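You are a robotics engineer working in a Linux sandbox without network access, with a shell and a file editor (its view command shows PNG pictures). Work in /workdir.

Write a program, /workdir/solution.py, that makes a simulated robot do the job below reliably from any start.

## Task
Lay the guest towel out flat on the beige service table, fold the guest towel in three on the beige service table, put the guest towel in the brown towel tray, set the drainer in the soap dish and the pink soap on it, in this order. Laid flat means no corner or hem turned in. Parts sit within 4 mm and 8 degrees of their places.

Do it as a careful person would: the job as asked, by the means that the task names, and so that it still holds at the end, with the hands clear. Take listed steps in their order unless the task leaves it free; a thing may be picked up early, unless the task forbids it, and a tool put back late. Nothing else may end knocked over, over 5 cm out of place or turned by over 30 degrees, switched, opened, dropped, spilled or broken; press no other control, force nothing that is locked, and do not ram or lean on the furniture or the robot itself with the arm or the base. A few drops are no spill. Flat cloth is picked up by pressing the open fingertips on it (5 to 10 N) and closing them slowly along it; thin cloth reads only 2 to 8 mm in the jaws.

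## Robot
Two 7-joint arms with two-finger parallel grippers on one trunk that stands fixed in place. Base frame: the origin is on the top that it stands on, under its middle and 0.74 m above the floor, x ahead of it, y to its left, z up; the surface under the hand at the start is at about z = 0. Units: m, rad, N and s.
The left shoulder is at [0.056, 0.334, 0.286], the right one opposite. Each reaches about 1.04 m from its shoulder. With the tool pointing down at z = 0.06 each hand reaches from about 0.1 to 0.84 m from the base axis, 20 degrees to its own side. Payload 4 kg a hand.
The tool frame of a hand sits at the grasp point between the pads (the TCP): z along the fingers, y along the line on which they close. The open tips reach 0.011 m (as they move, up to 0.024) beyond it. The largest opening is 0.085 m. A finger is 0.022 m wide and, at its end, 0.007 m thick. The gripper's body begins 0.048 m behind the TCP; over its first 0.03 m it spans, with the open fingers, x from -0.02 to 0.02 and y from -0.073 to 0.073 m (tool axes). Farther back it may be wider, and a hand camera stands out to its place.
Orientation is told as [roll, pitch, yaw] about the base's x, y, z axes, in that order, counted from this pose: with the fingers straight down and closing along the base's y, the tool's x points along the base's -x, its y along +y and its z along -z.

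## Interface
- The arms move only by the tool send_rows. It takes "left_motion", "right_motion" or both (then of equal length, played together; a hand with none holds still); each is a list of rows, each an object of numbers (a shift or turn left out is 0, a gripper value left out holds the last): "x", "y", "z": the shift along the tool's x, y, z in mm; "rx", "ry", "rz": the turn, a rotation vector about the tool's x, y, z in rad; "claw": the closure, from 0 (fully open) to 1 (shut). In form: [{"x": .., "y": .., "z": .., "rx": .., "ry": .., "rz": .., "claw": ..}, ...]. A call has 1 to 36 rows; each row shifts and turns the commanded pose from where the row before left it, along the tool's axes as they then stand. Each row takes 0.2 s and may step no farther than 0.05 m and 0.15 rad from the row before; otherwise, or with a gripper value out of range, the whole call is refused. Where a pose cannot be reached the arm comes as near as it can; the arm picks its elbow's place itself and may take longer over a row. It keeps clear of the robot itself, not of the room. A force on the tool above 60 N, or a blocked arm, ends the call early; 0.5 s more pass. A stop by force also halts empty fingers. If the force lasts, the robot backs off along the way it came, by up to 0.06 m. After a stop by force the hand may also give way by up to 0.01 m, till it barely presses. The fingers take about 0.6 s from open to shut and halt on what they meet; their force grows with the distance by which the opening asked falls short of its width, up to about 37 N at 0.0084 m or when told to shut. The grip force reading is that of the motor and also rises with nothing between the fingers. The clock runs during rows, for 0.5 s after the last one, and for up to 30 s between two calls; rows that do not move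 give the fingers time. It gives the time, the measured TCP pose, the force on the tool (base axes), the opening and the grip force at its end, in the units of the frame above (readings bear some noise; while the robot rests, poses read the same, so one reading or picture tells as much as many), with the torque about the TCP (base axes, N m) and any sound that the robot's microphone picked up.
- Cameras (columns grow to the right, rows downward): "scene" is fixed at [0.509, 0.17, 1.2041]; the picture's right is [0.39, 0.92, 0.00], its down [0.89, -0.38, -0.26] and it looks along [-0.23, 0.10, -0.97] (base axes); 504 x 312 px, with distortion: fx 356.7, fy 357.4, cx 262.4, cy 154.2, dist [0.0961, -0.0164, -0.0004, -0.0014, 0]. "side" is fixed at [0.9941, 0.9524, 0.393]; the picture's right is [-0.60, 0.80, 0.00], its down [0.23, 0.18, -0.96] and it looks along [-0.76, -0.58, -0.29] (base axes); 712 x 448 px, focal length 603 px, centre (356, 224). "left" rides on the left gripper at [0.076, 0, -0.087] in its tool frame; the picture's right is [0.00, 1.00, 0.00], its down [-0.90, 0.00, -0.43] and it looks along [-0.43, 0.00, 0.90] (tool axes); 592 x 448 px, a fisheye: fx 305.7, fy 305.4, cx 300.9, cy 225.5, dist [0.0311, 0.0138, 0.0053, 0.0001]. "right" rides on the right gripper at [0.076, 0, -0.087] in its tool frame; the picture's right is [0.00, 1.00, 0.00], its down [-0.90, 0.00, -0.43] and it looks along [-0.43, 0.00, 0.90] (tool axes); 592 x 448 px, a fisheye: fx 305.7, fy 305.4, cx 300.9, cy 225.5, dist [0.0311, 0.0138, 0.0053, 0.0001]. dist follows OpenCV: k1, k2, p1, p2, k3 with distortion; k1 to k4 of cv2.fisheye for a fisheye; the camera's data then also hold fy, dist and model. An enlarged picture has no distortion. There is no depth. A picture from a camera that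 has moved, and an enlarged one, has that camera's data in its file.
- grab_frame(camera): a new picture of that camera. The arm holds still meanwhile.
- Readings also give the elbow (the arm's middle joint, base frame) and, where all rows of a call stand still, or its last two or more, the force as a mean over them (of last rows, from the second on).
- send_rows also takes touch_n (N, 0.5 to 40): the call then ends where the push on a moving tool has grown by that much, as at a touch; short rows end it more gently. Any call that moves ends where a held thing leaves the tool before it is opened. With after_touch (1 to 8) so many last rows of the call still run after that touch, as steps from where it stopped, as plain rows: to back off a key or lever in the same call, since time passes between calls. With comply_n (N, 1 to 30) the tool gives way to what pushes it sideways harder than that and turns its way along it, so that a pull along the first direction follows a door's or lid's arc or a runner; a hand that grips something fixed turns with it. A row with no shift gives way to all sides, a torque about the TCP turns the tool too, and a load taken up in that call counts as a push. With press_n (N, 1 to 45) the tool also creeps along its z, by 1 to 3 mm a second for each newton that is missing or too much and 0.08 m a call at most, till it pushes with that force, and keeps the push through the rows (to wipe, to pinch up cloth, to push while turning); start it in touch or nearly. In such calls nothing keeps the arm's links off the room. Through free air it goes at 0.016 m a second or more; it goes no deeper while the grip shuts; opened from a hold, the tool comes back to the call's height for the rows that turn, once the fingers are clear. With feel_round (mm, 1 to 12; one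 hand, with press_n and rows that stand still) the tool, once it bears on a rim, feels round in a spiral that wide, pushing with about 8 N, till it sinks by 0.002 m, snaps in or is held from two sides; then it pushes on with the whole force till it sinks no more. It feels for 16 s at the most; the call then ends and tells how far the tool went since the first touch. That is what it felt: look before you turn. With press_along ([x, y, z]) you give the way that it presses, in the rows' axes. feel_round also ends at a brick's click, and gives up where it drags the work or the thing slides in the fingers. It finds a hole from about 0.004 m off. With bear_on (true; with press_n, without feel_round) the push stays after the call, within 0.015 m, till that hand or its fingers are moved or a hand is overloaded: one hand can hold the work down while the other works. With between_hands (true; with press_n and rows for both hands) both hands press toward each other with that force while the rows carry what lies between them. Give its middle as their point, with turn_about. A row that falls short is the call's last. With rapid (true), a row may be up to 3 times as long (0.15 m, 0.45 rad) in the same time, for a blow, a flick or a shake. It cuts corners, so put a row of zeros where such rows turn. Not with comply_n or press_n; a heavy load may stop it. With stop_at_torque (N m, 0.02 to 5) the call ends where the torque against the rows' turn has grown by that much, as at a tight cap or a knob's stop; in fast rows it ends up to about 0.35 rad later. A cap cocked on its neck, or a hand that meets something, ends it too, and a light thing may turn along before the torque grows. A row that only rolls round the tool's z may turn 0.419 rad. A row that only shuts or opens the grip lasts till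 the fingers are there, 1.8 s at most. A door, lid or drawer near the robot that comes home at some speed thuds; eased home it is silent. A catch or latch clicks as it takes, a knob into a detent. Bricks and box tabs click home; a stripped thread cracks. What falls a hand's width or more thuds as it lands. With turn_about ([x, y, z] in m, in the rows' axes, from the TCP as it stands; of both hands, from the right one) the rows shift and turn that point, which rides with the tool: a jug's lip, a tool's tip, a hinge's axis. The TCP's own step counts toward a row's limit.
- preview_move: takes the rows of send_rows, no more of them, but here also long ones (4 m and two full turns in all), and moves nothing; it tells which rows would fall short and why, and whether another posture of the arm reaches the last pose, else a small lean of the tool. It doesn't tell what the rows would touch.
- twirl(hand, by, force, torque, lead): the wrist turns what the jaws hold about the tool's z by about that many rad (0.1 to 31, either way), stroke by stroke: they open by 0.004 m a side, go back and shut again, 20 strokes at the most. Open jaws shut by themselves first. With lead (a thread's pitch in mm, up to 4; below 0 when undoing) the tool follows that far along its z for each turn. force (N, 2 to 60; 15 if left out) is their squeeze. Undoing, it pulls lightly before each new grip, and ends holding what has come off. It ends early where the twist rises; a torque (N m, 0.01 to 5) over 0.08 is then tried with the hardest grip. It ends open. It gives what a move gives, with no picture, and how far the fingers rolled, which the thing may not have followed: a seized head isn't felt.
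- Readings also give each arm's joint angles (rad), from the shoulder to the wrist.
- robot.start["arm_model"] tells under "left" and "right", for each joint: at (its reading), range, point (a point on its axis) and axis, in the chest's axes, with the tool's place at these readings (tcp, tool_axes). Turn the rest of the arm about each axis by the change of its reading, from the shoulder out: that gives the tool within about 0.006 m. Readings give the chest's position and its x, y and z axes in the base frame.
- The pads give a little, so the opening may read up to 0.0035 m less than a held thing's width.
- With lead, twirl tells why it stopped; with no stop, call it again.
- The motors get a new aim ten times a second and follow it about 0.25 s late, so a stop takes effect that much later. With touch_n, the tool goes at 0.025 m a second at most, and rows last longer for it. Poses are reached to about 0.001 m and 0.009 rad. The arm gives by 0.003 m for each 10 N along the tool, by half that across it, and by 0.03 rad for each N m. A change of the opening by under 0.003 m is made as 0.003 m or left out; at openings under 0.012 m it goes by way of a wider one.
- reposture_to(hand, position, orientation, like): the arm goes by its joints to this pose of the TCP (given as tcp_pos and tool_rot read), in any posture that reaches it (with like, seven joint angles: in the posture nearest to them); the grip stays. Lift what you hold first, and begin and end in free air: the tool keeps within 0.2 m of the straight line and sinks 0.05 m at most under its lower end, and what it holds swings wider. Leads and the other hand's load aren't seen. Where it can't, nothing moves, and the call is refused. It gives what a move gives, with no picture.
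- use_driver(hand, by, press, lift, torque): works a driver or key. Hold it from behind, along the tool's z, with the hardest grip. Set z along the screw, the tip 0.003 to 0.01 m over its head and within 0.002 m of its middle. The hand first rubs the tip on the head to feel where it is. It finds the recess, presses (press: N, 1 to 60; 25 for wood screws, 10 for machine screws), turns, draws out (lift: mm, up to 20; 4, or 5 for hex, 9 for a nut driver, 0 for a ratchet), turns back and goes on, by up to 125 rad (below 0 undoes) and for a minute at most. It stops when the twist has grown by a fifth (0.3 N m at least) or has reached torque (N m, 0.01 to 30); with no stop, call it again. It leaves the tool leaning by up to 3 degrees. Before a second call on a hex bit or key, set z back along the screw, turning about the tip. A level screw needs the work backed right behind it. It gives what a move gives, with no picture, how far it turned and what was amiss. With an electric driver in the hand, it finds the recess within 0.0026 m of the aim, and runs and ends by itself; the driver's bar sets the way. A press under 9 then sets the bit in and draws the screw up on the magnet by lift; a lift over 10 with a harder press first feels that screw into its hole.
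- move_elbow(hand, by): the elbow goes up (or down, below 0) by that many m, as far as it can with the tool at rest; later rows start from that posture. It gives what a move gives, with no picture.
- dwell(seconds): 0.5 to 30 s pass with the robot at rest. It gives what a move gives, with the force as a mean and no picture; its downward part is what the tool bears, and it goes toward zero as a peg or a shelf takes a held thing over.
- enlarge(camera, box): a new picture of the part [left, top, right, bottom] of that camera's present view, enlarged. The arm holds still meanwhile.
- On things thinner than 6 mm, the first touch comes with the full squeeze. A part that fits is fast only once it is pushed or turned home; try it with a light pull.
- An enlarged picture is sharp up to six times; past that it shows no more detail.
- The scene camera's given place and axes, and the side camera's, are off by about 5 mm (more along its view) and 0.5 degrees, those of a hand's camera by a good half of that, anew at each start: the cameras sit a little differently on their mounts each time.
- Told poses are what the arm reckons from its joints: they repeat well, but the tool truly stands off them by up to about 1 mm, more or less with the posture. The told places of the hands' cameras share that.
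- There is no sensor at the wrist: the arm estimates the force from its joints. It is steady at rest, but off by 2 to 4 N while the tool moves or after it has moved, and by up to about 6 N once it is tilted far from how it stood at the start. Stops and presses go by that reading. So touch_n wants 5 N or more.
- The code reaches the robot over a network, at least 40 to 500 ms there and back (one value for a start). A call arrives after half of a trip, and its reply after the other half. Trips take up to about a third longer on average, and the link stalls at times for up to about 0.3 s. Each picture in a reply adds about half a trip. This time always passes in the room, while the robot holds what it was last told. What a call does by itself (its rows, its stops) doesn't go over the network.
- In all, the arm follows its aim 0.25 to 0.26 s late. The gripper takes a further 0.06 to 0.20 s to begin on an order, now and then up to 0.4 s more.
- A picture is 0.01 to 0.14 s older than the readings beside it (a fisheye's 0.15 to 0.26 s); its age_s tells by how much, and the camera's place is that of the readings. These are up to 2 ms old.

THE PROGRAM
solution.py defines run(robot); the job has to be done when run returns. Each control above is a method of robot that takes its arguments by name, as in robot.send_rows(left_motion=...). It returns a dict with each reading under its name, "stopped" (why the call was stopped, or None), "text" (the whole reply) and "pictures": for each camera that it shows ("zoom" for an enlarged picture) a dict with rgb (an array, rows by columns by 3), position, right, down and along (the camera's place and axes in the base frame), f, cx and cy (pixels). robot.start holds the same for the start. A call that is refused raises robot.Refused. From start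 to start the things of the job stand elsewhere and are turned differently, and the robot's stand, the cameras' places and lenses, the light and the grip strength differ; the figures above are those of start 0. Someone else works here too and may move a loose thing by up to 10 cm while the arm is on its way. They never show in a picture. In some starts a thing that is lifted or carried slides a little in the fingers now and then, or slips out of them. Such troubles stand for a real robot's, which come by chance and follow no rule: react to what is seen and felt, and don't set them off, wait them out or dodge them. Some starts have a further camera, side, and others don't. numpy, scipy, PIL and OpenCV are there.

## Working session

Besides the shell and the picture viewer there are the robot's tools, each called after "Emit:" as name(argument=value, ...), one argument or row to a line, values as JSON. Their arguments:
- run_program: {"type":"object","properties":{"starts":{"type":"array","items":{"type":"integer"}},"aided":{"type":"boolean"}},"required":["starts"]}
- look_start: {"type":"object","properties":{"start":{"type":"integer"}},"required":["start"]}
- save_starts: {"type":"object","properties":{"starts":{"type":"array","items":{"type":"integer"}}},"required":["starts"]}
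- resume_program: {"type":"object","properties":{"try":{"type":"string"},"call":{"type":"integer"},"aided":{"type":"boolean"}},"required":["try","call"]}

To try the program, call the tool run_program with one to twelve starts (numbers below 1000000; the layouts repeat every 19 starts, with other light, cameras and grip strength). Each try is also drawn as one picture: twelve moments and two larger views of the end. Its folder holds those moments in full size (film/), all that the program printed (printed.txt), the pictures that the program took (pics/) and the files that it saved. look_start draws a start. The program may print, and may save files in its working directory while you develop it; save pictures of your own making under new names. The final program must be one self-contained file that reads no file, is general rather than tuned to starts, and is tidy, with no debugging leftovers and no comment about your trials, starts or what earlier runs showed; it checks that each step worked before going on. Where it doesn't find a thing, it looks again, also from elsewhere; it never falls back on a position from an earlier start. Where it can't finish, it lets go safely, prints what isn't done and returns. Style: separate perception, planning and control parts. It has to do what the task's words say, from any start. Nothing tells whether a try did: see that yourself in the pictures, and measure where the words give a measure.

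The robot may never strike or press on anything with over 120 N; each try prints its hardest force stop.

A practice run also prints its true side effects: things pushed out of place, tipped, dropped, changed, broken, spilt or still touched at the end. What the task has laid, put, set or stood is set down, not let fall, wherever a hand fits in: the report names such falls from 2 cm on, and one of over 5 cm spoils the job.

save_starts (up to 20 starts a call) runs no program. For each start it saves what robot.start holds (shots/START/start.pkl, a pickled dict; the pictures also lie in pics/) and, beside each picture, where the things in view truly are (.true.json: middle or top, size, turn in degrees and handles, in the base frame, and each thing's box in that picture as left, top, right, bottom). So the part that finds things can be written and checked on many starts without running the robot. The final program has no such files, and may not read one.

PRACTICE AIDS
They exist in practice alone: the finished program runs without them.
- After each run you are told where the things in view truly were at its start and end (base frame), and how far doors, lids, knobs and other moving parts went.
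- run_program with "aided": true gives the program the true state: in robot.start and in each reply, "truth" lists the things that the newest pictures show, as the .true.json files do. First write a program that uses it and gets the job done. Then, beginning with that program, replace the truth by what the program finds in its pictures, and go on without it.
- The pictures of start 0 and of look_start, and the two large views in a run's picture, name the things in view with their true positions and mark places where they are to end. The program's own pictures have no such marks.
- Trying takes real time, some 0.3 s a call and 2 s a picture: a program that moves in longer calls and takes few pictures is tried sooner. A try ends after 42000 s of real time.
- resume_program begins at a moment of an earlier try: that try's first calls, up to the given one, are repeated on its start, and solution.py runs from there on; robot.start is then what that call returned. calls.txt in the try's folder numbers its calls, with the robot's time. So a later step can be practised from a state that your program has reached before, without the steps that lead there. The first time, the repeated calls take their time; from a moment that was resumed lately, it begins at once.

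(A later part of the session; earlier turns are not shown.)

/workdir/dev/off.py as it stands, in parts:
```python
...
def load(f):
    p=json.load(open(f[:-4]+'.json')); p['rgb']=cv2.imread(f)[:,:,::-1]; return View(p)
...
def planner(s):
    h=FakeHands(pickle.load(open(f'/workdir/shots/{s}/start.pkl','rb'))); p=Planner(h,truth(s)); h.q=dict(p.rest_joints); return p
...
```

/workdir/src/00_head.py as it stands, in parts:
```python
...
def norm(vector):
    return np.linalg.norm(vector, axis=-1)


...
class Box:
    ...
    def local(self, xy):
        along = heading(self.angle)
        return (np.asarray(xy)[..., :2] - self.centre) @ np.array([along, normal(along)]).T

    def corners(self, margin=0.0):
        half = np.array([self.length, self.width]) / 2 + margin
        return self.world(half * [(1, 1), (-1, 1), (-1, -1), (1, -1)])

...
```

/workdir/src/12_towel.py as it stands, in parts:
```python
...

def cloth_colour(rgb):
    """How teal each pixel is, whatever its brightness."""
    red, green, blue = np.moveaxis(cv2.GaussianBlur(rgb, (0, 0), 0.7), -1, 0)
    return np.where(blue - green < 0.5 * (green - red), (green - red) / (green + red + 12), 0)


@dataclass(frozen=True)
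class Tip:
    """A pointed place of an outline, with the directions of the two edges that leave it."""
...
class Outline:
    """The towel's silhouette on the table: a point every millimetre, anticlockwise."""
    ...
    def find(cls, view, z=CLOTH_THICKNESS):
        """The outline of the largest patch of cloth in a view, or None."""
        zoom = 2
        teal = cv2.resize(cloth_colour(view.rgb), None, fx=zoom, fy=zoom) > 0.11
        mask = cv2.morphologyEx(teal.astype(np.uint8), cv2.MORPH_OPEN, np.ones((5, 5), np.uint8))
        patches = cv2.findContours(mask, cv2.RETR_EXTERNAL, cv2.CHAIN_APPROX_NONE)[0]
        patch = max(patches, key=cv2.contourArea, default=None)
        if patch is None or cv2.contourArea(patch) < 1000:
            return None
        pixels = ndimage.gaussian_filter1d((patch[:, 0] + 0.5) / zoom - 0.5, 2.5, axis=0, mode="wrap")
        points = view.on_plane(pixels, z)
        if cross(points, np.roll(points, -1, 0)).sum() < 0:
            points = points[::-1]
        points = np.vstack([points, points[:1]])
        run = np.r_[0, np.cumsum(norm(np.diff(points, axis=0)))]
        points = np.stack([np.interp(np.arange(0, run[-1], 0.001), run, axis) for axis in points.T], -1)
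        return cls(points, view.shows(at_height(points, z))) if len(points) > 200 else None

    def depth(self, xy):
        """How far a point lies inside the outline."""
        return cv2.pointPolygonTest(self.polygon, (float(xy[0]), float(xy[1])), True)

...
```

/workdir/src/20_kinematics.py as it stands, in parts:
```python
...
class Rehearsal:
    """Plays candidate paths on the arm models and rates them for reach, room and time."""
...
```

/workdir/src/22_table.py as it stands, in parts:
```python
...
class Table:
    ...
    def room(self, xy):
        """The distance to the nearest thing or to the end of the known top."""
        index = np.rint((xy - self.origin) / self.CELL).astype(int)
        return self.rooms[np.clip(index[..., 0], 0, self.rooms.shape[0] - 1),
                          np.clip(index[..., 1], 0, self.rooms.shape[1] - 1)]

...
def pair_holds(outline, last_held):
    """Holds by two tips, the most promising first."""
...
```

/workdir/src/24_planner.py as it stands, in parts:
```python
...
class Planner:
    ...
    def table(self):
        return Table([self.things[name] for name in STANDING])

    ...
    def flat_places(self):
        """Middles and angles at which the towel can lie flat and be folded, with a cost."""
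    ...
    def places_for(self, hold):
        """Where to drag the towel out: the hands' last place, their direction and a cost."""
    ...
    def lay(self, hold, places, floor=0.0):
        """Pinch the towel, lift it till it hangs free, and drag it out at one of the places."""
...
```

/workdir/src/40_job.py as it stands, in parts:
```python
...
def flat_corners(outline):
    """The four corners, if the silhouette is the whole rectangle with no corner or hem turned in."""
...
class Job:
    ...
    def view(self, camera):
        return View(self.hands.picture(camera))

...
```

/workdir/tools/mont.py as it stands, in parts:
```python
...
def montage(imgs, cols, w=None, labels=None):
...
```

View /workdir/view/m.jpg

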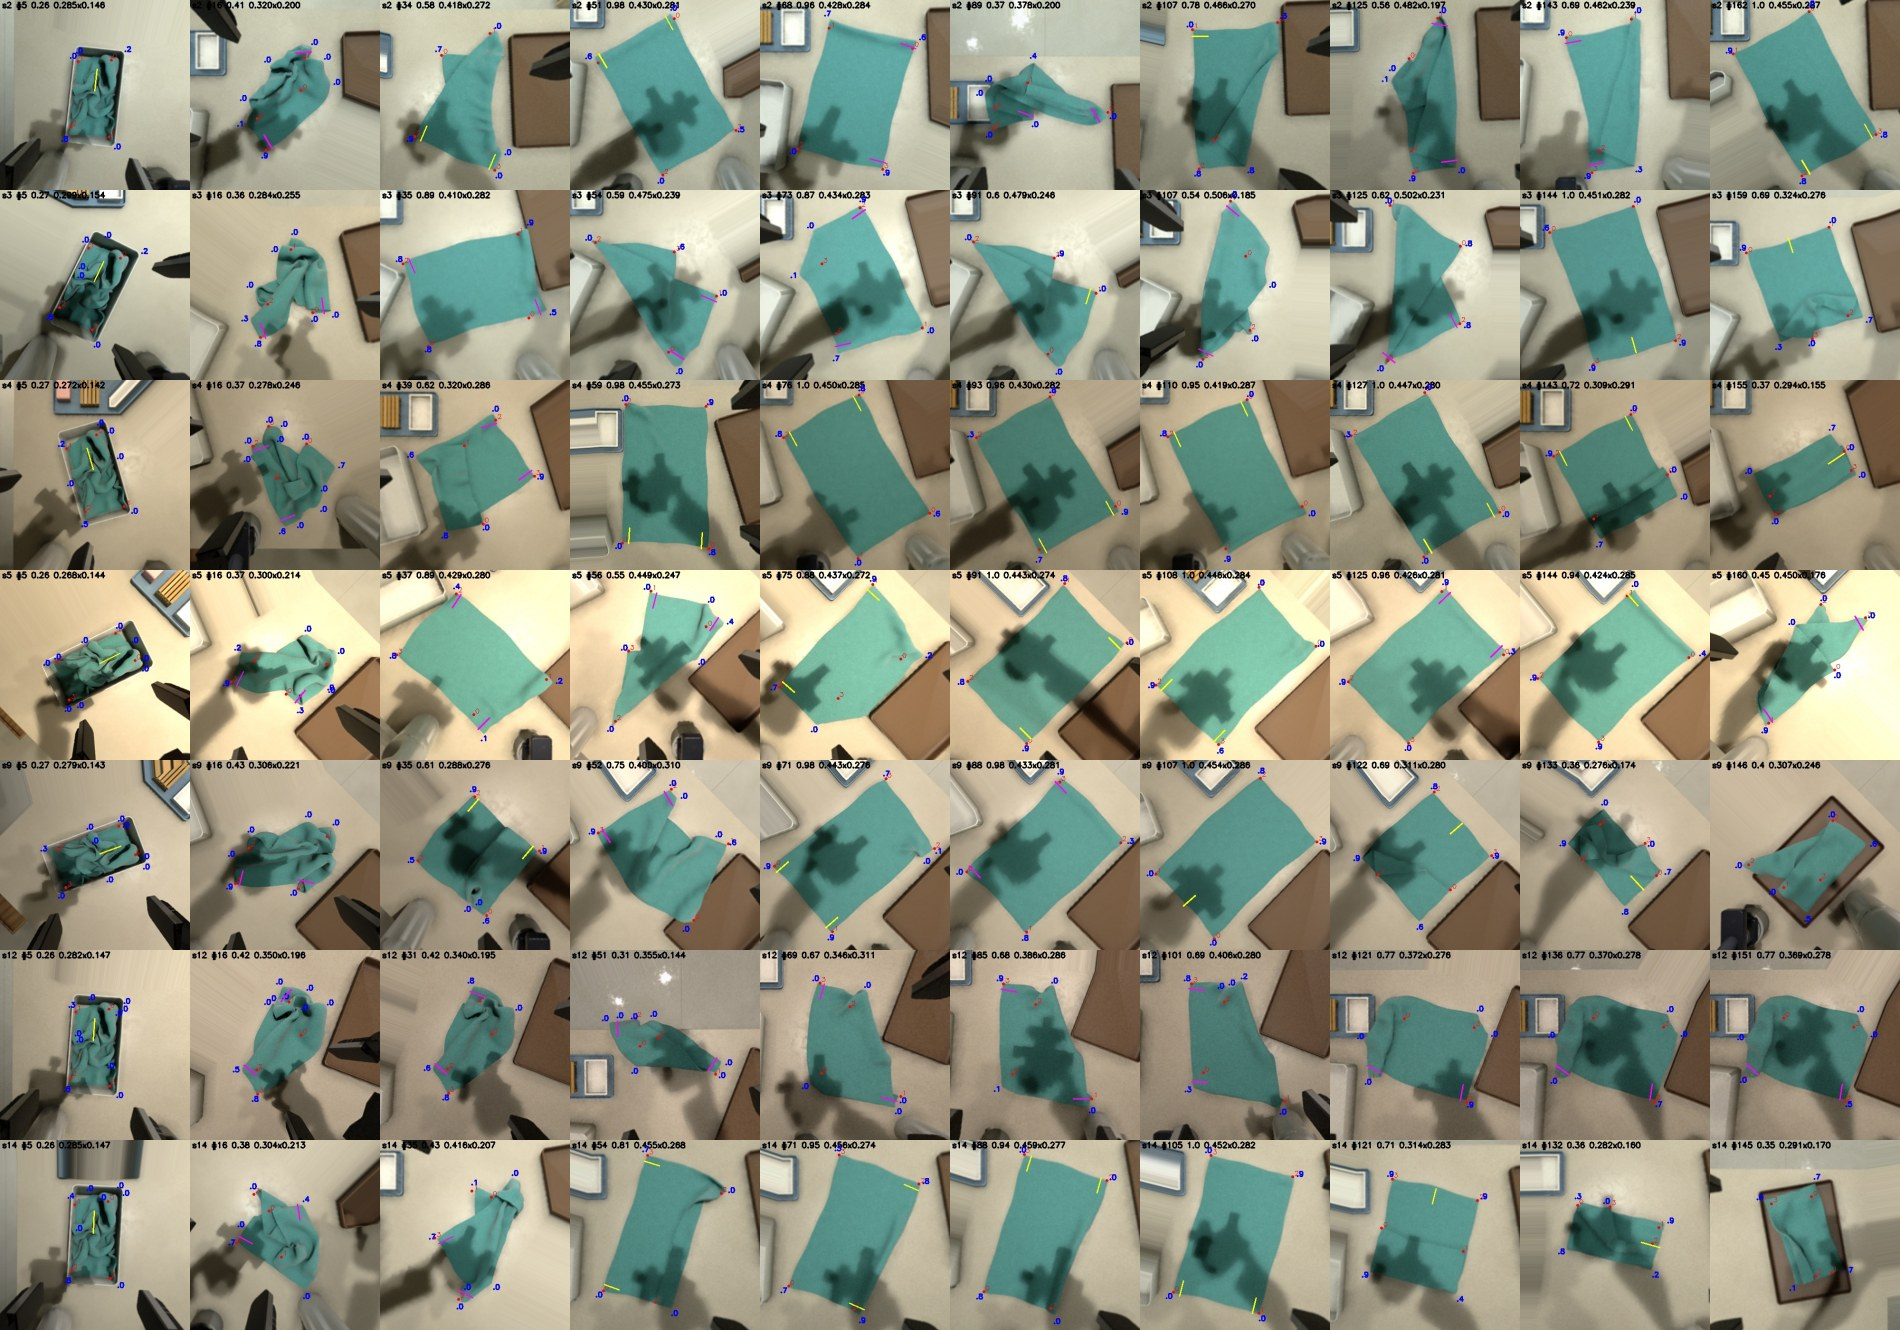

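```bash
cd /workdir; cat > dev/t6.py <<'E'
exec(open('/workdir/dev/off.py').read())
import re
def items(f):
    with open(f,'rb') as h:
        while True:
            try: yield pickle.load(h)
            except EOFError: return
run=sys.argv[1]
for d in sorted(glob.glob(f'/workdir/runs/{run}_*')):
    for it in items(d+'/data.pkl'):
        if it[0]!='see': continue
        _,call,n,t,held,pts=it; o=Outline(pts,np.ones(len(pts),bool))
        if t['lies_open']<0.9 or len(held)<2: continue
        C=np.array(t['own_corners']); order=np.argsort(norm(C[:,None,:2]-held).min(1)); C=C[order]
        tips=o.tips(); near=[min(tips,key=lambda x:norm(x.place-c[:2])) for c in C]
        print(d[-2:],call,t['lies_open'],t['top_z'],f'{o.box.length:.3f}x{o.box.width:.3f} A{o.area:.4f} span{norm(held[0]-held[1]):.2f}','z',C[:,2]*1000,'in',np.array([o.depth(c) for c in C]).round(3)*1000,'ang',[round(math.degrees(x.angle)) for x in near],'bl',np.array([x.bluntness for x in near]).round(4)*1e3,'F' if flat_corners(o) is not None else '')
E
python3 dev/t6.py 013; grep -h "pull \[" runs/013*/log.txt | sed 's/stopped in row/row/; s/the force on the tool.*got/F/; s/the held thing.*one/SLIP/' | awk '{print $3,$5,$6,$7,$8,$10}' | tr '\n' ';' | cut -c1-1800; echo; grep -h "pinch \[" runs/013*/log.txt | sed 's/.*dt //' | awk '$1>4' | head -30; ls runs/013*/pics/000_side.png
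```

```text
10 52 1.0 0.008 0.457x0.285 A0.1230 span0.24 z [3. 3. 3. 3.] in [-3. -0. -2. -1.] ang [99, 92, 89, 82] bl [3.4 3.1 2.9 4.4] F
14 71 0.95 0.027 0.456x0.274 A0.1133 span0.41 z [3. 3. 3. 3.] in [-4. -6.  5. -2.] ang [84, 85, 84, 96] bl [4.4 5.9 2.2 3.7] 
14 88 0.94 0.031 0.459x0.277 A0.1121 span0.41 z [3. 3. 3. 3.] in [11. -5. -3. -8.] ang [71, 92, 84, 93] bl [5.7 3.3 4.1 2.9] 
14 105 1.0 0.01 0.452x0.282 A0.1211 span0.23 z [3. 3. 3. 3.] in [-5. -3. -1. -3.] ang [93, 90, 90, 87] bl [2.6 3.9 1.7 3.2] F
16 65 1.0 0.009 0.453x0.285 A0.1208 span0.23 z [4. 3. 3. 3.] in [  3.  -6. -10.  -4.] ang [88, 99, 90, 85] bl [2.2 3.5 3.1 4. ] F
18 52 1.0 0.009 0.445x0.281 A0.1187 span0.24 z [5. 4. 3. 3.] in [-5. -9. -7. -1.] ang [98, 84, 85, 87] bl [3.3 4.6 4.2 2.9] F
t2 51 0.98 0.013 0.430x0.281 A0.1152 span0.23 z [6. 3. 3. 3.] in [-3. -7. -1.  4.] ang [91, 98, 87, 86] bl [3.  1.1 3.2 5. ] 
t2 68 0.96 0.021 0.428x0.284 A0.1141 span0.24 z [3. 3. 3. 5.] in [ 4.  4. -6. -3.] ang [80, 81, 95, 93] bl [4.3 3.8 1.7 2.4] 
t2 162 1.0 0.01 0.455x0.287 A0.1219 span0.41 z [3. 6. 7. 3.] in [-1.  0. -5. -6.] ang [99, 87, 85, 97] bl [1.4 3.4 1.5 3.1] F
t3 144 1.0 0.009 0.451x0.282 A0.1196 span0.23 z [3. 3. 3. 3.] in [-2. -9. -6.  0.] ang [97, 97, 88, 88] bl [2.2 2.1 4.9 2.5] F
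t4 59 0.98 0.019 0.455x0.273 A0.1141 span0.19 z [3. 3. 4. 3.] in [-6. -3. -6. -9.] ang [96, 77, 88, 86] bl [3.1 8.8 2.7 4. ] 
t4 76 1.0 0.01 0.450x0.285 A0.1198 span0.23 z [3. 3. 3. 3.] in [-8. -4. -2. -6.] ang [93, 84, 98, 95] bl [2.7 4.9 2.3 3.9] 
t4 93 0.96 0.013 0.430x0.282 A0.1136 span0.23 z [3. 3. 3. 3.] in [-2. -4.  4.  2.] ang [86, 91, 85, 86] bl [2.6 5.9 4.4 3.3] 
t4 110 0.95 0.022 0.419x0.287 A0.1105 span0.24 z [3. 3. 3. 3.] in [-2. -1. -4. -6.] ang [64, 87, 94, 98] bl [8.7 3.9 1.8 2.2] 
t4 127 1.0 0.01 0.447x0.280 A0.1177 span0.23 z [3. 3. 3. 3.] in [ -8. -11.  -8.  -2.] ang [88, 89, 92, 89] bl [3.2 5.7 1.2 1.6] F
t5 91 1.0 0.012 0.443x0.274 A0.1148 span0.40 z [6. 3. 4. 3.] in [ -1. -10. -13.  -7.] ang [85, 81, 90, 97] bl [4.  3.4 2.8 2.2] 
t5 108 1.0 0.015 0.446x0.284 A0.1159 span0.40 z [3. 3. 3. 6.] in [-4. -4. -9. -7.] ang [72, 88, 88, 96] bl [7.4 5.1 1.9 2. ] 
t5 125 0.96 0.012 0.426x0.281 A0.1128 span0.23 z [3. 3. 3. 3.] in [-8. -2. -0. -5.] ang [91, 94, 87, 81] bl [3.5 2.9 3.6 5.3] 
t5 144 0.94 0.022 0.424x0.285 A0.1112 span0.23 z [4. 3. 3. 3.] in [-1.  1. -7. -7.] ang [88, 74, 96, 95] bl [1.6 4.  2.5 2.1] 
t7 54 1.0 0.009 0.450x0.283 A0.1199 span0.23 z [3. 3. 3. 3.] in [-5. -3. -8. -6.] ang [99, 91, 89, 87] bl [4.1 2.6 3.6 4.5] F
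t7 71 1.0 0.008 0.453x0.286 A0.1190 span0.23 z [3. 3. 3. 3.] in [  2.  -6.  -9. -10.] ang [98, 92, 91, 89] bl [4.9 2.  1.7 3.6] 
t9 71 0.98 0.022 0.443x0.276 A0.1150 span0.23 z [4. 3. 3. 7.] in [-9. -7. -5.  1.] ang [100, 100, 87, 85] bl [2.3 1.4 4.  3.2] 
t9 88 0.98 0.013 0.433x0.281 A0.1144 span0.24 z [3. 3. 3. 3.] in [-0. -5.  6.  1.] ang [89, 88, 96, 87] bl [3.5 3.7 2.8 5.5] 
t9 107 1.0 0.01 0.454x0.286 A0.1206 span0.39 z [6. 3. 3. 8.] in [-9. -7. -2. -3.] ang [87, 90, 96, 90] bl [1.9 3.9 3.8 2.1] F
0.211 0.494 None [(0.004, [1.1, 0.6]),;0.261 0.308 row 8 (left F;0.264 0.495 row 24 (left SLIP;0.321 0.377 row 9 (left F;0.292 0.312 row 5 (right F;0.189 0.422 row 26 (left F;0.181 0.23 row 8 (left F;0.274 0.299 row 6 (right F;0.229 0.242 row 4 (left F;0.301 0.483 row 20 (right F;0.376 0.447 row 8 (left SLIP;0.219 0.439 row 25 (right F;0.432 0.467 row 7 (left F;0.395 0.412 row 5 (left F;0.203 0.356 row 19 (right F;0.420 0.48 row 8 (right F;0.206 0.235 row 6 (left F;0.414 0.481 row 9 (left F;0.457 0.494 None [(0.0055, [0.6, -1.5]),;0.231 0.24 row 4 (left F;0.234 0.24 row 3 (left F;0.195 0.196 row 3 (right F;0.200 0.348 row 18 (right F;0.393 0.48 row 11 (left F;0.197 0.241 row 7 (left F;0.235 0.237 row 3 (left F;0.411 0.494 None [(0.0044, [2.9, 0.1]),;0.201 0.215 row 4 (left F;0.204 0.22 row 5 (left F;0.228 0.24 row 4 (left F;0.382 0.397 row 5 (left F;

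6.5 [(0.0051, 0.0053, 10.7), (0.0026, 0.004, 43.6)]
6.2 [(0.0028, 0.0061, 8.0), (0.0053, 0.008, 11.0)]
6.4 [(0.0022, 0.0045, 33.6), (0.0031, 0.007, 5.8)]
6.4 [(0.0023, 0.0083, 5.5), (0.0029, 0.0051, 21.9)]
6.7 [(0.0122, 0.0027, 24.7), (0.003, 0.0068, 5.3)]
6.0 [(0.0038, 0.0032, 17.9), (0.0099, 0.0083, 22.4)]
10.8 [(0.0064, 0.0024, 8.3), (0.0032, 0.0, 19.9)]
10.8 [(0.0033, 0.0083, 3.7), (0.0035, 0.0003, 2.0)]
10.6 [(0.0028, 0.0044, 30.0), (0.0074, 0.0076, 10.5)]
6.6 [(0.0031, 0.0068, 9.2), (0.003, 0.006, 8.2)]
6.4 [(0.0026, 0.0064, 21.8), (0.0032, 0.0068, 7.7)]
6.4 [(0.0029, 0.0044, 29.7), (0.0022, 0.006, 6.9)]
6.4 [(0.0026, 0.0064, 7.4), (0.004, 0.0064, 10.4)]
7.0 [(0.0034, 0.0076, 4.7)]
6.8 [(0.0057, 0.0076, 10.1), (0.0049, 0.0043, 44.7)]
6.3 [(0.0027, 0.0072, 5.7), (0.003, 0.0053, 17.5)]
6.7 [(0.0027, 0.0065, 9.4), (0.0036, 0.0067, 12.6)]
6.5 [(0.0031, 0.0048, 17.8), (0.0028, 0.0065, 8.4)]
6.5 [(0.01, 0.0092, 19.8), (0.0029, 0.006, 9.1)]
6.5 [(0.0029, 0.0076, 6.0), (0.0053, 0.0068, 10.3)]
6.5 [(0.0092, 0.0052, 16.3), (0.0043, 0.0076, 3.4)]
7.1 [(0.0028, 0.006, 5.4), (0.0092, 0.0068, 12.2)]
6.7 [(0.0031, 0.006, 6.7), (0.0054, 0.0113, 34.6)]
6.9 [(0.0026, 0.0043, 35.9), (0.0075, 0.0089, 36.0)]
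6.7 [(0.0064, 0.0065, 9.6), (0.0053, 0.0043, 36.0)]
6.9 [(0.0056, 0.0077, 5.0), (0.0067, 0.0065, 29.6)]
10.7 [(0.0034, 0.0067, 10.0), (-0.0003, 0.0036, 8.2)]
7.0 [(-0.0003, 0.0029, 35.6), (0.0023, 0.0043, 35.8)]
6.7 [(0.0034, 0.0072, 9.7)]
6.3 [(0.0025, 0.0067, 5.0)]
runs/013_start1/pics/000_side.png
runs/013_start10/pics/000_side.png
runs/013_start12/pics/000_side.png
runs/013_start14/pics/000_side.png
runs/013_start16/pics/000_side.png
runs/013_start18/pics/000_side.png
runs/013_start2/pics/000_side.png
runs/013_start3/pics/000_side.png
runs/013_start4/pics/000_side.png
runs/013_start5/pics/000_side.png
runs/013_start7/pics/000_side.png
runs/013_start9/pics/000_side.png
```

```bash
cd /workdir; cat > dev/t7.py <<'E'
exec(open('/workdir/dev/off.py').read())
sys.path.insert(0,'/workdir/tools'); from mont import montage
ims=[];lab=[]
for s,c in ((2,51),(2,68),(4,93),(4,110),(5,125),(5,144),(9,88),(10,52)):
    F=sorted(glob.glob(f'/workdir/runs/013_start{s}/pics/*.png')); F=[f for f in F if c-1<=int(f.split('/')[-1][:3])<=c+4 and 'zoom' in f][:4]
    ims+=[cv2.imread(f) for f in F]; lab+=[f'{s} '+f.split('/')[-1][:3] for f in F]
print(ims[0].shape,len(ims))
cv2.imwrite('/workdir/view/m.jpg',montage(ims,8,230,lab),[1,88])
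E
python3 dev/t7.py; ls runs/013_start2/pics | sed -n 30,50p | tr '\n' ' '; grep -n "^\[\|release" runs/013_start2/log.txt | cut -c1-60 | head -12; sed -n 44,52p runs/013_start2/calls.txt | cut -c1-150
```

```text
(592, 592, 3) 9
048_zoom.png 049_zoom.json 049_zoom.png 050_zoom.json 050_zoom.png 053_left.json 053_left.png 054_right.json 054_right.png 067_left.json 067_left.png 068_zoom.json 068_zoom.png 069_zoom.json 069_zoom.png 070_zoom.json 070_zoom.png 071_zoom.json 071_zoom.png 074_right.json 074_right.png 1:[5] t=18.6 wall=58 area 0.0365 box 0.285x0.146 open 0.26 t
5:     release [12] {'left': 0.01}
6:[16] t=43.7 wall=352 area 0.0499 box 0.320x0.200 open 0.41
12:     release [30] {'left': 0.0048, 'right': 0.0056}
13:[34] t=86.5 wall=879 area 0.0686 box 0.418x0.272 open 0.5
19:     release [47] {'left': 0.0048, 'right': 0.0044}
20:[51] t=119.0 wall=1090 area 0.1152 box 0.430x0.281 open 0
24:     release [64] {'right': 0.0048, 'left': 0.0064}
25:[68] t=149.1 wall=1351 area 0.1141 box 0.428x0.284 open 0
32:     release [83] {'left': 0.0, 'right': 0.0048}
33:[89] t=192.1 wall=1661 area 0.0424 box 0.378x0.200 open 0
42:     release [103] {'left': 0.0124, 'right': 0.0064}
44 101.8 s send_rows
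45 103.4 s send_rows
46 108.7 s send_rows
47 112.7 s send_rows
48 114.1 s send_rows
49 115.4 s send_rows
50 119.0 s send_rows
51 119.2 s grab_frame
52 119.5 s enlarge
```

View /workdir/view/m.jpg

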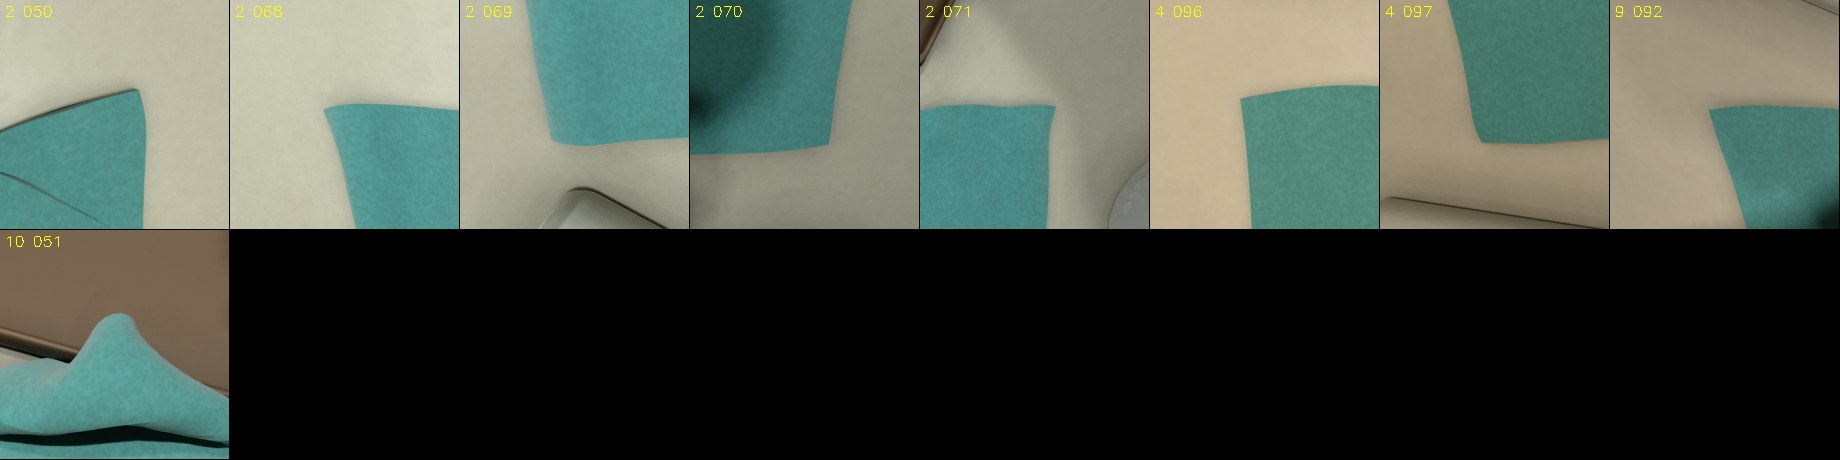

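```bash
cd /workdir; python3 - <<'E'
import sys; sys.path.insert(0,'tools'); from mont import *
ims=[cv2.imread(f'runs/013_start{s}/top_{n:02d}.jpg') for s,n in ((2,3),(2,4),(4,5),(4,6),(5,7),(5,8),(9,5),(9,4))]
cv2.imwrite('view/m.jpg',montage(ims,4,440),[1,90])
E
python3 - <<'E'
import pickle,numpy as np
np.set_printoptions(precision=3,suppress=True,linewidth=170)
for s,c in ((2,51),(2,68),(4,93),(4,110),(5,125),(5,144),(9,88)):
    h=open(f'/workdir/runs/013_start{s}/data.pkl','rb')
    while True:
        it=pickle.load(h)
        if it[0]=='see' and it[1]==c: print(s,c,it[4].round(3).tolist(),it[3]['own_corners']); break
E
```

```text
2 51 [[0.086, -0.109], [0.201, -0.305]] [[0.541, -0.147, 0.003], [0.402, 0.093, 0.003], [0.048, -0.111, 0.006], [0.189, -0.342, 0.003]]
2 68 [[0.522, -0.24], [0.584, -0.006]] [[0.525, -0.253, 0.003], [0.587, 0.011, 0.003], [0.207, 0.111, 0.005], [0.142, -0.158, 0.003]]
4 93 [[0.542, -0.098], [0.427, 0.101]] [[0.228, -0.307, 0.003], [0.093, -0.067, 0.003], [0.446, 0.133, 0.003], [0.575, -0.1, 0.003]]
4 110 [[0.066, -0.124], [0.186, -0.334]] [[0.189, -0.351, 0.003], [0.056, -0.109, 0.003], [0.41, 0.074, 0.003], [0.527, -0.177, 0.003]]
5 125 [[0.287, 0.308], [0.118, 0.145]] [[0.36, -0.144, 0.003], [0.56, 0.05, 0.003], [0.275, 0.346, 0.003], [0.081, 0.155, 0.003]]
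5 144 [[0.57, 0.026], [0.407, -0.142]] [[0.388, -0.158, 0.003], [0.583, 0.037, 0.004], [0.322, 0.319, 0.003], [0.122, 0.127, 0.003]]
9 88 [[0.295, 0.282], [0.128, 0.115]] [[0.278, 0.317, 0.003], [0.088, 0.128, 0.003], [0.37, -0.169, 0.003], [0.561, 0.023, 0.003]]
```

View /workdir/view/m.jpg

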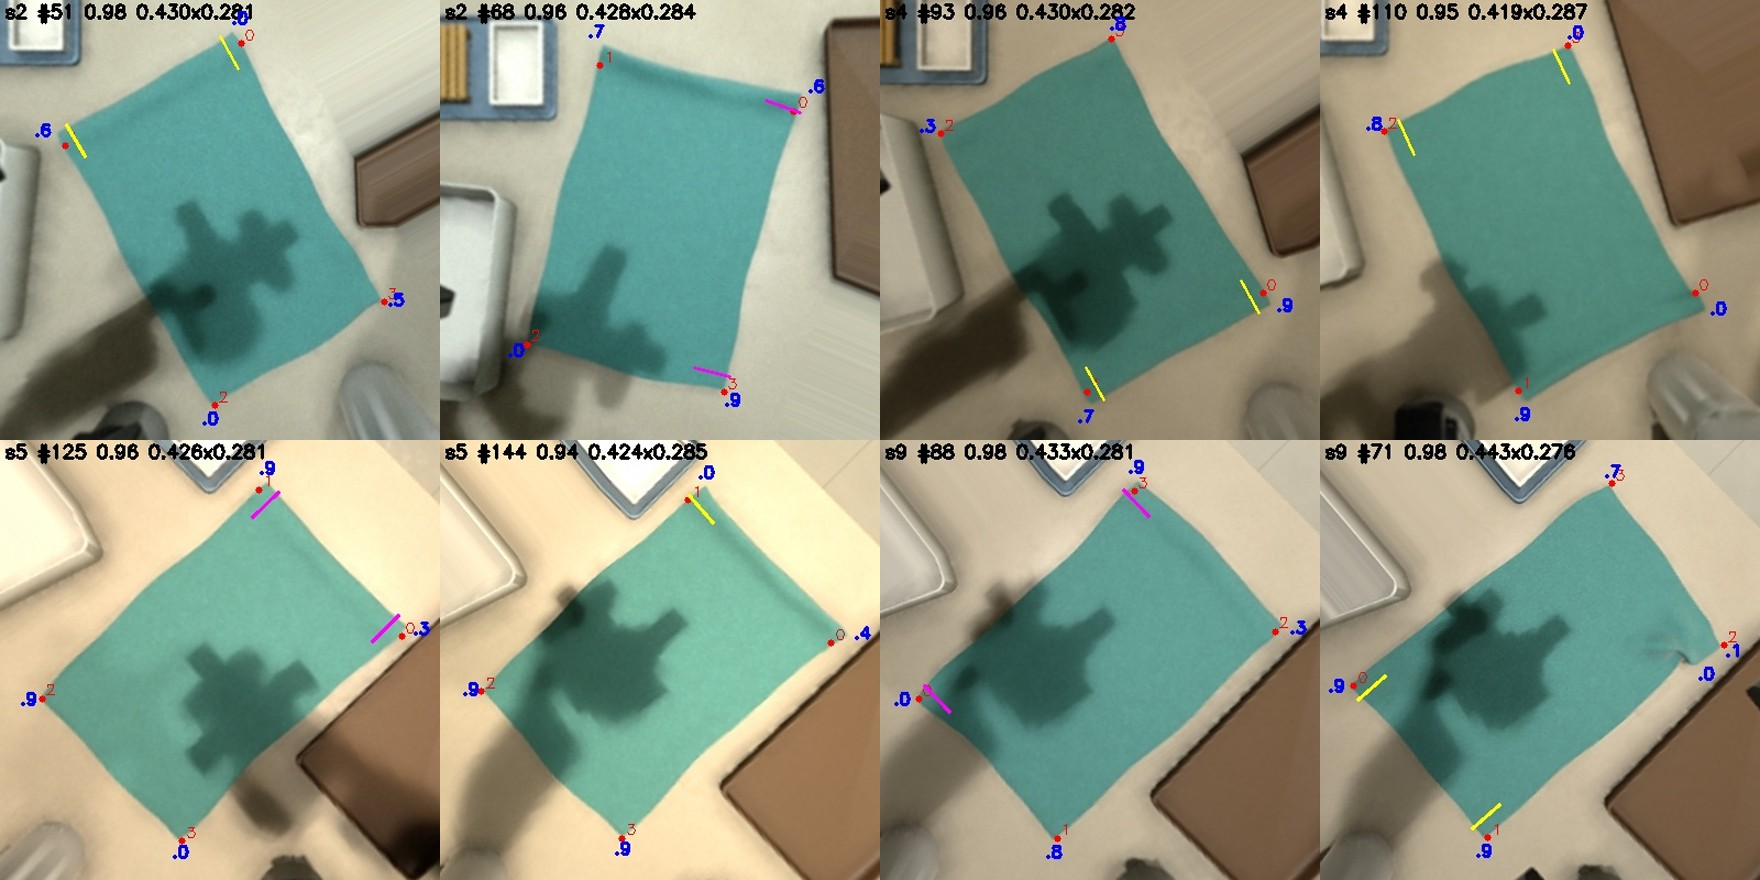

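```bash
cd /workdir; cat >> dev/off.py <<'E'
def items(f):
    with open(f,'rb') as h:
        while True:
            try: yield pickle.load(h)
            except EOFError: return
def looks(run,starts=None):
    """(start, call, truth, held, view) for each towel look"""
    for d in sorted(glob.glob(f'/workdir/runs/{run:03d}_*')):
        s=int(d.split('start')[-1])
        if starts and s not in starts: continue
        calls=[l.split() for l in open(d+'/calls.txt') if l[0].isdigit()]
        grabs=[int(c[0]) for c in calls if c[3]=='grab_frame']
        F=[f for f in sorted(glob.glob(d+'/pics/*.png')) if not f.split('/')[-1].startswith('000') and 'zoom' not in f]
        for it in items(d+'/data.pkl'):
            if it[0]=='see': yield s,it[1],it[3],it[4],F[grabs.index(it[1])]
E
python3 - <<'E'
p='/workdir/src/12_towel.py'; s=open(p).read()
a=s.index('def cloth_colour'); b=s.index('@dataclass(frozen=True)\nclass Tip')
s=s[:a]+'''def square(size):
    return np.ones((size, size), np.uint8)


def cloth_mask(rgb, zoom):
    """The teal pixels, whatever their brightness, out to where the colour has half faded."""
    red, green, blue = cv2.split(cv2.resize(cv2.GaussianBlur(rgb, (0, 0), 0.7), None, fx=zoom, fy=zoom))
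    tint = green - red
    teal = ((blue - green < 0.5 * tint) & (tint > 0.11 * (green + red + 12))).astype(np.uint8)
    teal = cv2.morphologyEx(teal, cv2.MORPH_OPEN, square(5))
    strong = 2 * tint > cv2.dilate(tint, square(13)) + cv2.erode(tint, square(13))
    return cv2.erode(teal, square(5)) | (cv2.dilate(teal, square(7)) & strong)


'''+s[b:]
s=s.replace('''        teal = cv2.resize(cloth_colour(view.rgb), None, fx=zoom, fy=zoom) > 0.11
        mask = cv2.morphologyEx(teal.astype(np.uint8), cv2.MORPH_OPEN, np.ones((5, 5), np.uint8))
        patches = cv2.findContours(mask,''','''        patches = cv2.findContours(cloth_mask(view.rgb, zoom),''')
open(p,'w').write(s)
E
cat > dev/t8.py <<'E'
exec(open('/workdir/dev/off.py').read())
for s,c,t,held,f in looks(int(sys.argv[1])):
    if t['lies_open']<0.93: continue
    o=Outline.find(load(f)); C=np.array(t['own_corners'])[:,:2]; tips=o.tips()
    T=[min(tips,key=lambda x:norm(x.place-k)) for k in o.box.corners()]; P=np.array([x.place for x in T]); C=C[norm(P[:,None]-C).argmin(1)]
    S=lambda P:(norm(P-np.roll(P,-1,0))*1e3).round()
    q=o.box.local(o.points); ch=[]
    for ax,half in ((0,0.11),(1,0.2)):
        L=[np.ptp(q[np.abs(q[:,1-ax]-u)<0.003,ax]) for u in np.linspace(-half,half,9)]; ch+=[round(min(L)*1e3),round(np.mean(L)*1e3)]
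    print(s,c,t['lies_open'],t['top_z'],f'A{o.area:.4f}',S(P),S(C),'chords',ch,'off',((P-C).mean(0)*1e3).round(),'ang',[round(math.degrees(x.angle)) for x in T],'bl',round(max(x.bluntness for x in T)*1e3,1))
E
python3 dev/t8.py 13; grep -c "no plan" runs/013*/log.txt | tr '\n' ' '; grep -c "plan cpu" runs/013*/log.txt | tr '\n' ' '
```

```text
10 52 1.0 0.008 A0.1232 [452. 273. 448. 277.] [449. 269. 447. 275.] chords [444, 447, 272, 276] off [ 0. -0.] ang [89, 92, 100, 86] bl 3.5
14 71 0.95 0.027 A0.1143 [455. 267. 447. 241.] [445. 268. 444. 219.] chords [440, 446, 246, 256] off [-7. -7.] ang [84, 96, 85, 83] bl 6.1
14 88 0.94 0.031 A0.1131 [452. 273. 454. 232.] [441. 275. 452. 218.] chords [287, 429, 238, 254] off [-7. -4.] ang [69, 91, 93, 85] bl 6.4
14 105 1.0 0.01 A0.1221 [447. 272. 449. 277.] [444. 267. 448. 278.] chords [443, 444, 269, 275] off [-2. -1.] ang [89, 88, 93, 87] bl 3.9
16 65 1.0 0.009 A0.1215 [446. 277. 447. 268.] [445. 276. 446. 265.] chords [441, 443, 271, 275] off [ 6. -3.] ang [98, 89, 86, 88] bl 4.1
18 52 1.0 0.009 A0.1194 [443. 274. 445. 270.] [445. 276. 446. 266.] chords [437, 439, 266, 272] off [4. 1.] ang [84, 85, 88, 98] bl 5.0
2 51 0.98 0.013 A0.1152 [426. 272. 413. 281.] [409. 271. 402. 277.] chords [416, 423, 269, 273] off [9. 8.] ang [86, 91, 98, 86] bl 4.9
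2 68 0.96 0.021 A0.1142 [415. 281. 418. 275.] [395. 271. 393. 277.] chords [413, 417, 269, 275] off [14. -3.] ang [95, 80, 82, 94] bl 4.2
2 162 1.0 0.01 A0.1220 [444. 268. 444. 274.] [443. 268. 443. 274.] chords [438, 443, 272, 276] off [ 3. -4.] ang [85, 97, 99, 86] bl 3.7
3 144 1.0 0.009 A0.1199 [439. 268. 445. 278.] [439. 270. 444. 276.] chords [439, 442, 267, 272] off [ 3. -3.] ang [87, 96, 97, 88] bl 5.1
4 59 0.98 0.019 A0.1148 [436. 270. 443. 248.] [438. 273. 449. 253.] chords [429, 434, 257, 265] off [ 2. -0.] ang [77, 88, 87, 97] bl 9.0
4 76 1.0 0.01 A0.1212 [449. 267. 436. 273.] [447. 268. 436. 274.] chords [438, 444, 270, 274] off [ 3. -1.] ang [95, 93, 87, 98] bl 4.3
4 93 0.96 0.013 A0.1149 [426. 284. 421. 269.] [406. 275. 404. 266.] chords [418, 422, 268, 274] off [-6. -3.] ang [90, 84, 86, 86] bl 5.5
4 110 0.95 0.022 A0.1118 [416. 276. 400. 275.] [399. 276. 380. 277.] chords [404, 410, 236, 269] off [-7. -6.] ang [97, 85, 64, 93] bl 9.0
4 127 1.0 0.01 A0.1185 [442. 270. 442. 270.] [445. 278. 446. 269.] chords [435, 437, 267, 272] off [-1. -4.] ang [89, 90, 89, 88] bl 5.5
5 91 1.0 0.012 A0.1169 [444. 267. 437. 269.] [448. 271. 434. 271.] chords [431, 434, 265, 270] off [-2.  5.] ang [96, 89, 80, 85] bl 4.8
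5 108 1.0 0.015 A0.1175 [436. 251. 446. 275.] [437. 259. 449. 274.] chords [430, 437, 258, 270] off [-2. -1.] ang [87, 71, 87, 95] bl 8.1
5 125 0.96 0.012 A0.1150 [425. 278. 427. 271.] [409. 279. 411. 272.] chords [420, 422, 268, 273] off [ 6. -3.] ang [92, 81, 86, 94] bl 4.8
5 144 0.94 0.022 A0.1132 [414. 282. 410. 275.] [390. 276. 384. 277.] chords [407, 412, 271, 275] off [  9. -12.] ang [94, 76, 86, 95] bl 3.7
7 54 1.0 0.009 A0.1204 [443. 274. 446. 270.] [445. 276. 448. 269.] chords [440, 441, 269, 274] off [ 2. -1.] ang [98, 90, 87, 90] bl 4.7
7 71 1.0 0.008 A0.1197 [443. 266. 438. 275.] [448. 267. 442. 273.] chords [437, 439, 268, 273] off [3. 5.] ang [99, 92, 89, 92] bl 4.6
9 71 0.98 0.022 A0.1162 [413. 268. 447. 276.] [415. 269. 447. 276.] chords [422, 432, 257, 269] off [-2.  5.] ang [89, 101, 99, 85] bl 3.6
9 88 0.98 0.013 A0.1156 [426. 281. 424. 268.] [410. 271. 408. 268.] chords [421, 423, 271, 274] off [ 4. -1.] ang [88, 89, 96, 88] bl 4.8
9 107 1.0 0.01 A0.1219 [445. 271. 449. 274.] [446. 270. 449. 275.] chords [441, 444, 272, 275] off [4. 2.] ang [86, 91, 96, 89] bl 3.9
runs/013_start1/log.txt:1 runs/013_start10/log.txt:0 runs/013_start12/log.txt:2 runs/013_start14/log.txt:4 runs/013_start16/log.txt:0 runs/013_start18/log.txt:0 runs/013_start2/log.txt:6 runs/013_start3/log.txt:7 runs/013_start4/log.txt:1 runs/013_start5/log.txt:4 runs/013_start7/log.txt:0 runs/013_start9/log.txt:0 runs/013_start1/log.txt:2 runs/013_start10/log.txt:6 runs/013_start12/log.txt:10 runs/013_start14/log.txt:9 runs/013_start16/log.txt:7 runs/013_start18/log.txt:6 runs/013_start2/log.txt:12 runs/013_start3/log.txt:11 runs/013_start4/log.txt:10 runs/013_start5/log.txt:10 runs/013_start7/log.txt:4 runs/013_start9/log.txt:9 
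```

```bash
cd /workdir; cat > dev/t9.py <<'E'
exec(open('/workdir/dev/off.py').read())
trace=[]; _play=Rehearsal.play
def play(self,paths): _play(self,paths); trace.append(len(self.alive))
Rehearsal.play=play; P={}
for s,c,t,held,f in looks(int(sys.argv[1])):
    if c<10 or c>120 and s==12: continue
    o=Outline.find(load(f))
    if s not in P: P[s]=planner(s); P[s].flat_places()
    p=P[s]
    if flat_corners(o) is not None: continue
    for h in pair_holds(o,held)[:2]:
        pl=p.places_for(h); trace.clear()
        if p.lay(h,pl) is not None: break
        print(s,c,t['lies_open'],int(h.neat),round(h.span,2),[g.spot.round(2).tolist() for g in h.grips],'room',p.table().room(np.array([g.spot for g in h.grips])).round(2),trace)
E
python3 dev/t9.py 13
```

```text
1 16 0.37 0 0.23 [[0.23, -0.12], [0.16, -0.33]] room [0.19 0.05] [0, 0, 0, 0, 0, 0, 0, 0, 0, 0, 0, 0, 0, 0, 0, 0]
10 93 0.32 0 0.41 [[0.63, -0.35], [0.37, -0.34]] room [-0.03 -0.06] [0, 0, 0, 0, 0, 0, 0, 0, 0, 0, 0, 0, 0, 0, 0, 0]
10 93 0.32 0 0.41 [[0.63, -0.35], [0.38, -0.45]] room [-0.03 -0.06] [0, 0, 0, 0, 0, 0, 0, 0, 0, 0, 0, 0, 0, 0, 0, 0]
12 101 0.69 0 0.41 [[0.2, -0.05], [0.14, -0.29]] room [0.16 0.04] [160, 160, 160, 160, 0, 0, 0, 0, 0, 0, 0, 0, 0, 0, 0, 0]
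14 16 0.38 1 0.22 [[0.27, -0.13], [0.14, -0.31]] room [0.25 0.04] [0, 0, 0, 0, 0, 0, 0, 0, 0, 0, 0, 0, 0, 0]
14 16 0.38 0 0.41 [[0.41, -0.18], [0.14, -0.31]] room [0.22 0.04] [160, 80, 80, 80, 0, 0, 0, 0, 0, 0, 0, 0, 0, 0, 0, 0]
14 145 0.35 1 0.24 [[0.43, -0.59], [0.65, -0.51]] room [-0.04 -0.02] [0, 0, 0, 0, 0, 0, 0, 0, 0, 0, 0, 0, 0, 0]
14 145 0.35 0 0.24 [[0.61, -0.39], [0.39, -0.48]] room [-0.03 -0.07] [0, 0, 0, 0, 0, 0, 0, 0, 0, 0, 0, 0, 0, 0, 0, 0]
16 104 0.34 1 0.23 [[0.35, -0.56], [0.57, -0.58]] room [-0.01 -0.03] [0, 0, 0, 0, 0, 0, 0, 0, 0, 0, 0, 0, 0, 0]
16 104 0.34 0 0.24 [[0.58, -0.44], [0.34, -0.48]] room [-0.06 -0.03] [0, 0, 0, 0, 0, 0, 0, 0, 0, 0, 0, 0, 0, 0, 0, 0]
18 93 0.33 0 0.41 [[0.63, -0.44], [0.38, -0.47]] room [-0.03 -0.06] [0, 0, 0, 0, 0, 0, 0, 0, 0, 0, 0, 0, 0, 0, 0, 0]
18 93 0.33 0 0.41 [[0.63, -0.44], [0.4, -0.56]] room [-0.03 -0.07] [0, 0, 0, 0, 0, 0, 0, 0, 0, 0, 0, 0, 0, 0, 0, 0]
2 89 0.37 0 0.24 [[0.54, -0.24], [0.68, -0.04]] room [ 0.06 -0.01] [0, 0, 0, 0, 0, 0, 0, 0, 0, 0, 0, 0, 0, 0, 0, 0]
2 89 0.37 0 0.23 [[0.52, 0.07], [0.68, -0.04]] room [ 0.   -0.01] [320, 320, 0, 0, 0, 0, 0, 0, 0, 0, 0, 0, 0, 0, 0, 0]
2 202 0.36 0 0.24 [[0.58, -0.36], [0.34, -0.35]] room [-0.06 -0.05] [0, 0, 0, 0, 0, 0, 0, 0, 0, 0, 0, 0, 0, 0, 0, 0]
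2 202 0.36 0 0.24 [[0.34, -0.46], [0.58, -0.47]] room [-0.04 -0.06] [0, 0, 0, 0, 0, 0, 0, 0, 0, 0, 0, 0, 0, 0, 0, 0]
3 35 0.89 1 0.23 [[0.38, 0.04], [0.16, -0.03]] room [0.04 0.12] [320, 320, 0, 0, 0, 0, 0, 320, 320, 0, 0, 0, 0, 0]
3 35 0.89 1 0.23 [[0.26, -0.36], [0.48, -0.31]] room [0.04 0.01] [0, 0, 0, 0, 0, 0, 0, 0, 0, 0, 0, 0, 0, 0]
3 54 0.59 0 0.23 [[0.38, -0.14], [0.42, 0.08]] room [0.2  0.05] [0, 0, 0, 0, 0, 0, 0, 0, 320, 320, 0, 0, 0, 0, 0, 0]
3 107 0.54 0 0.23 [[0.17, -0.01], [0.25, -0.14]] room [0.12 0.22] [320, 320, 320, 320, 0, 0, 0, 0, 0, 0, 0, 0, 0, 0, 0, 0]
3 183 0.38 1 0.23 [[0.38, -0.52], [0.61, -0.47]] room [-0.04 -0.05] [0, 0, 0, 0, 0, 0, 0, 0, 0, 0, 0, 0, 0, 0]
3 183 0.38 0 0.23 [[0.33, -0.32], [0.38, -0.52]] room [ 0.03 -0.04] [320, 320, 0, 0, 0, 0, 0, 0, 0, 0, 0, 0, 0, 0, 0, 0]
4 39 0.62 0 0.23 [[0.44, 0.11], [0.24, 0.03]] room [0.04 0.07] [320, 0, 0, 0, 0, 0, 0, 0, 240, 0, 0, 0, 0, 0, 0, 0]
4 168 0.33 1 0.23 [[0.38, -0.46], [0.59, -0.37]] room [-0.06 -0.06] [0, 0, 0, 0, 0, 0, 0, 0, 0, 0, 0, 0, 0, 0]
4 168 0.33 0 0.41 [[0.33, -0.38], [0.59, -0.37]] room [-0.03 -0.06] [0, 0, 0, 0, 0, 0, 0, 0, 0, 0, 0, 0, 0, 0, 0, 0]
5 37 0.89 1 0.23 [[0.46, 0.23], [0.29, 0.38]] room [0.03 0.09] [0, 0, 0, 0, 0, 0, 0, 320, 0, 0, 0, 0, 0, 0]
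5 56 0.55 0 0.41 [[0.44, 0.11], [0.07, 0.22]] room [0.11 0.06] [0, 0, 0, 0, 0, 0, 0, 0, 320, 320, 320, 320, 0, 0, 0, 0]
```

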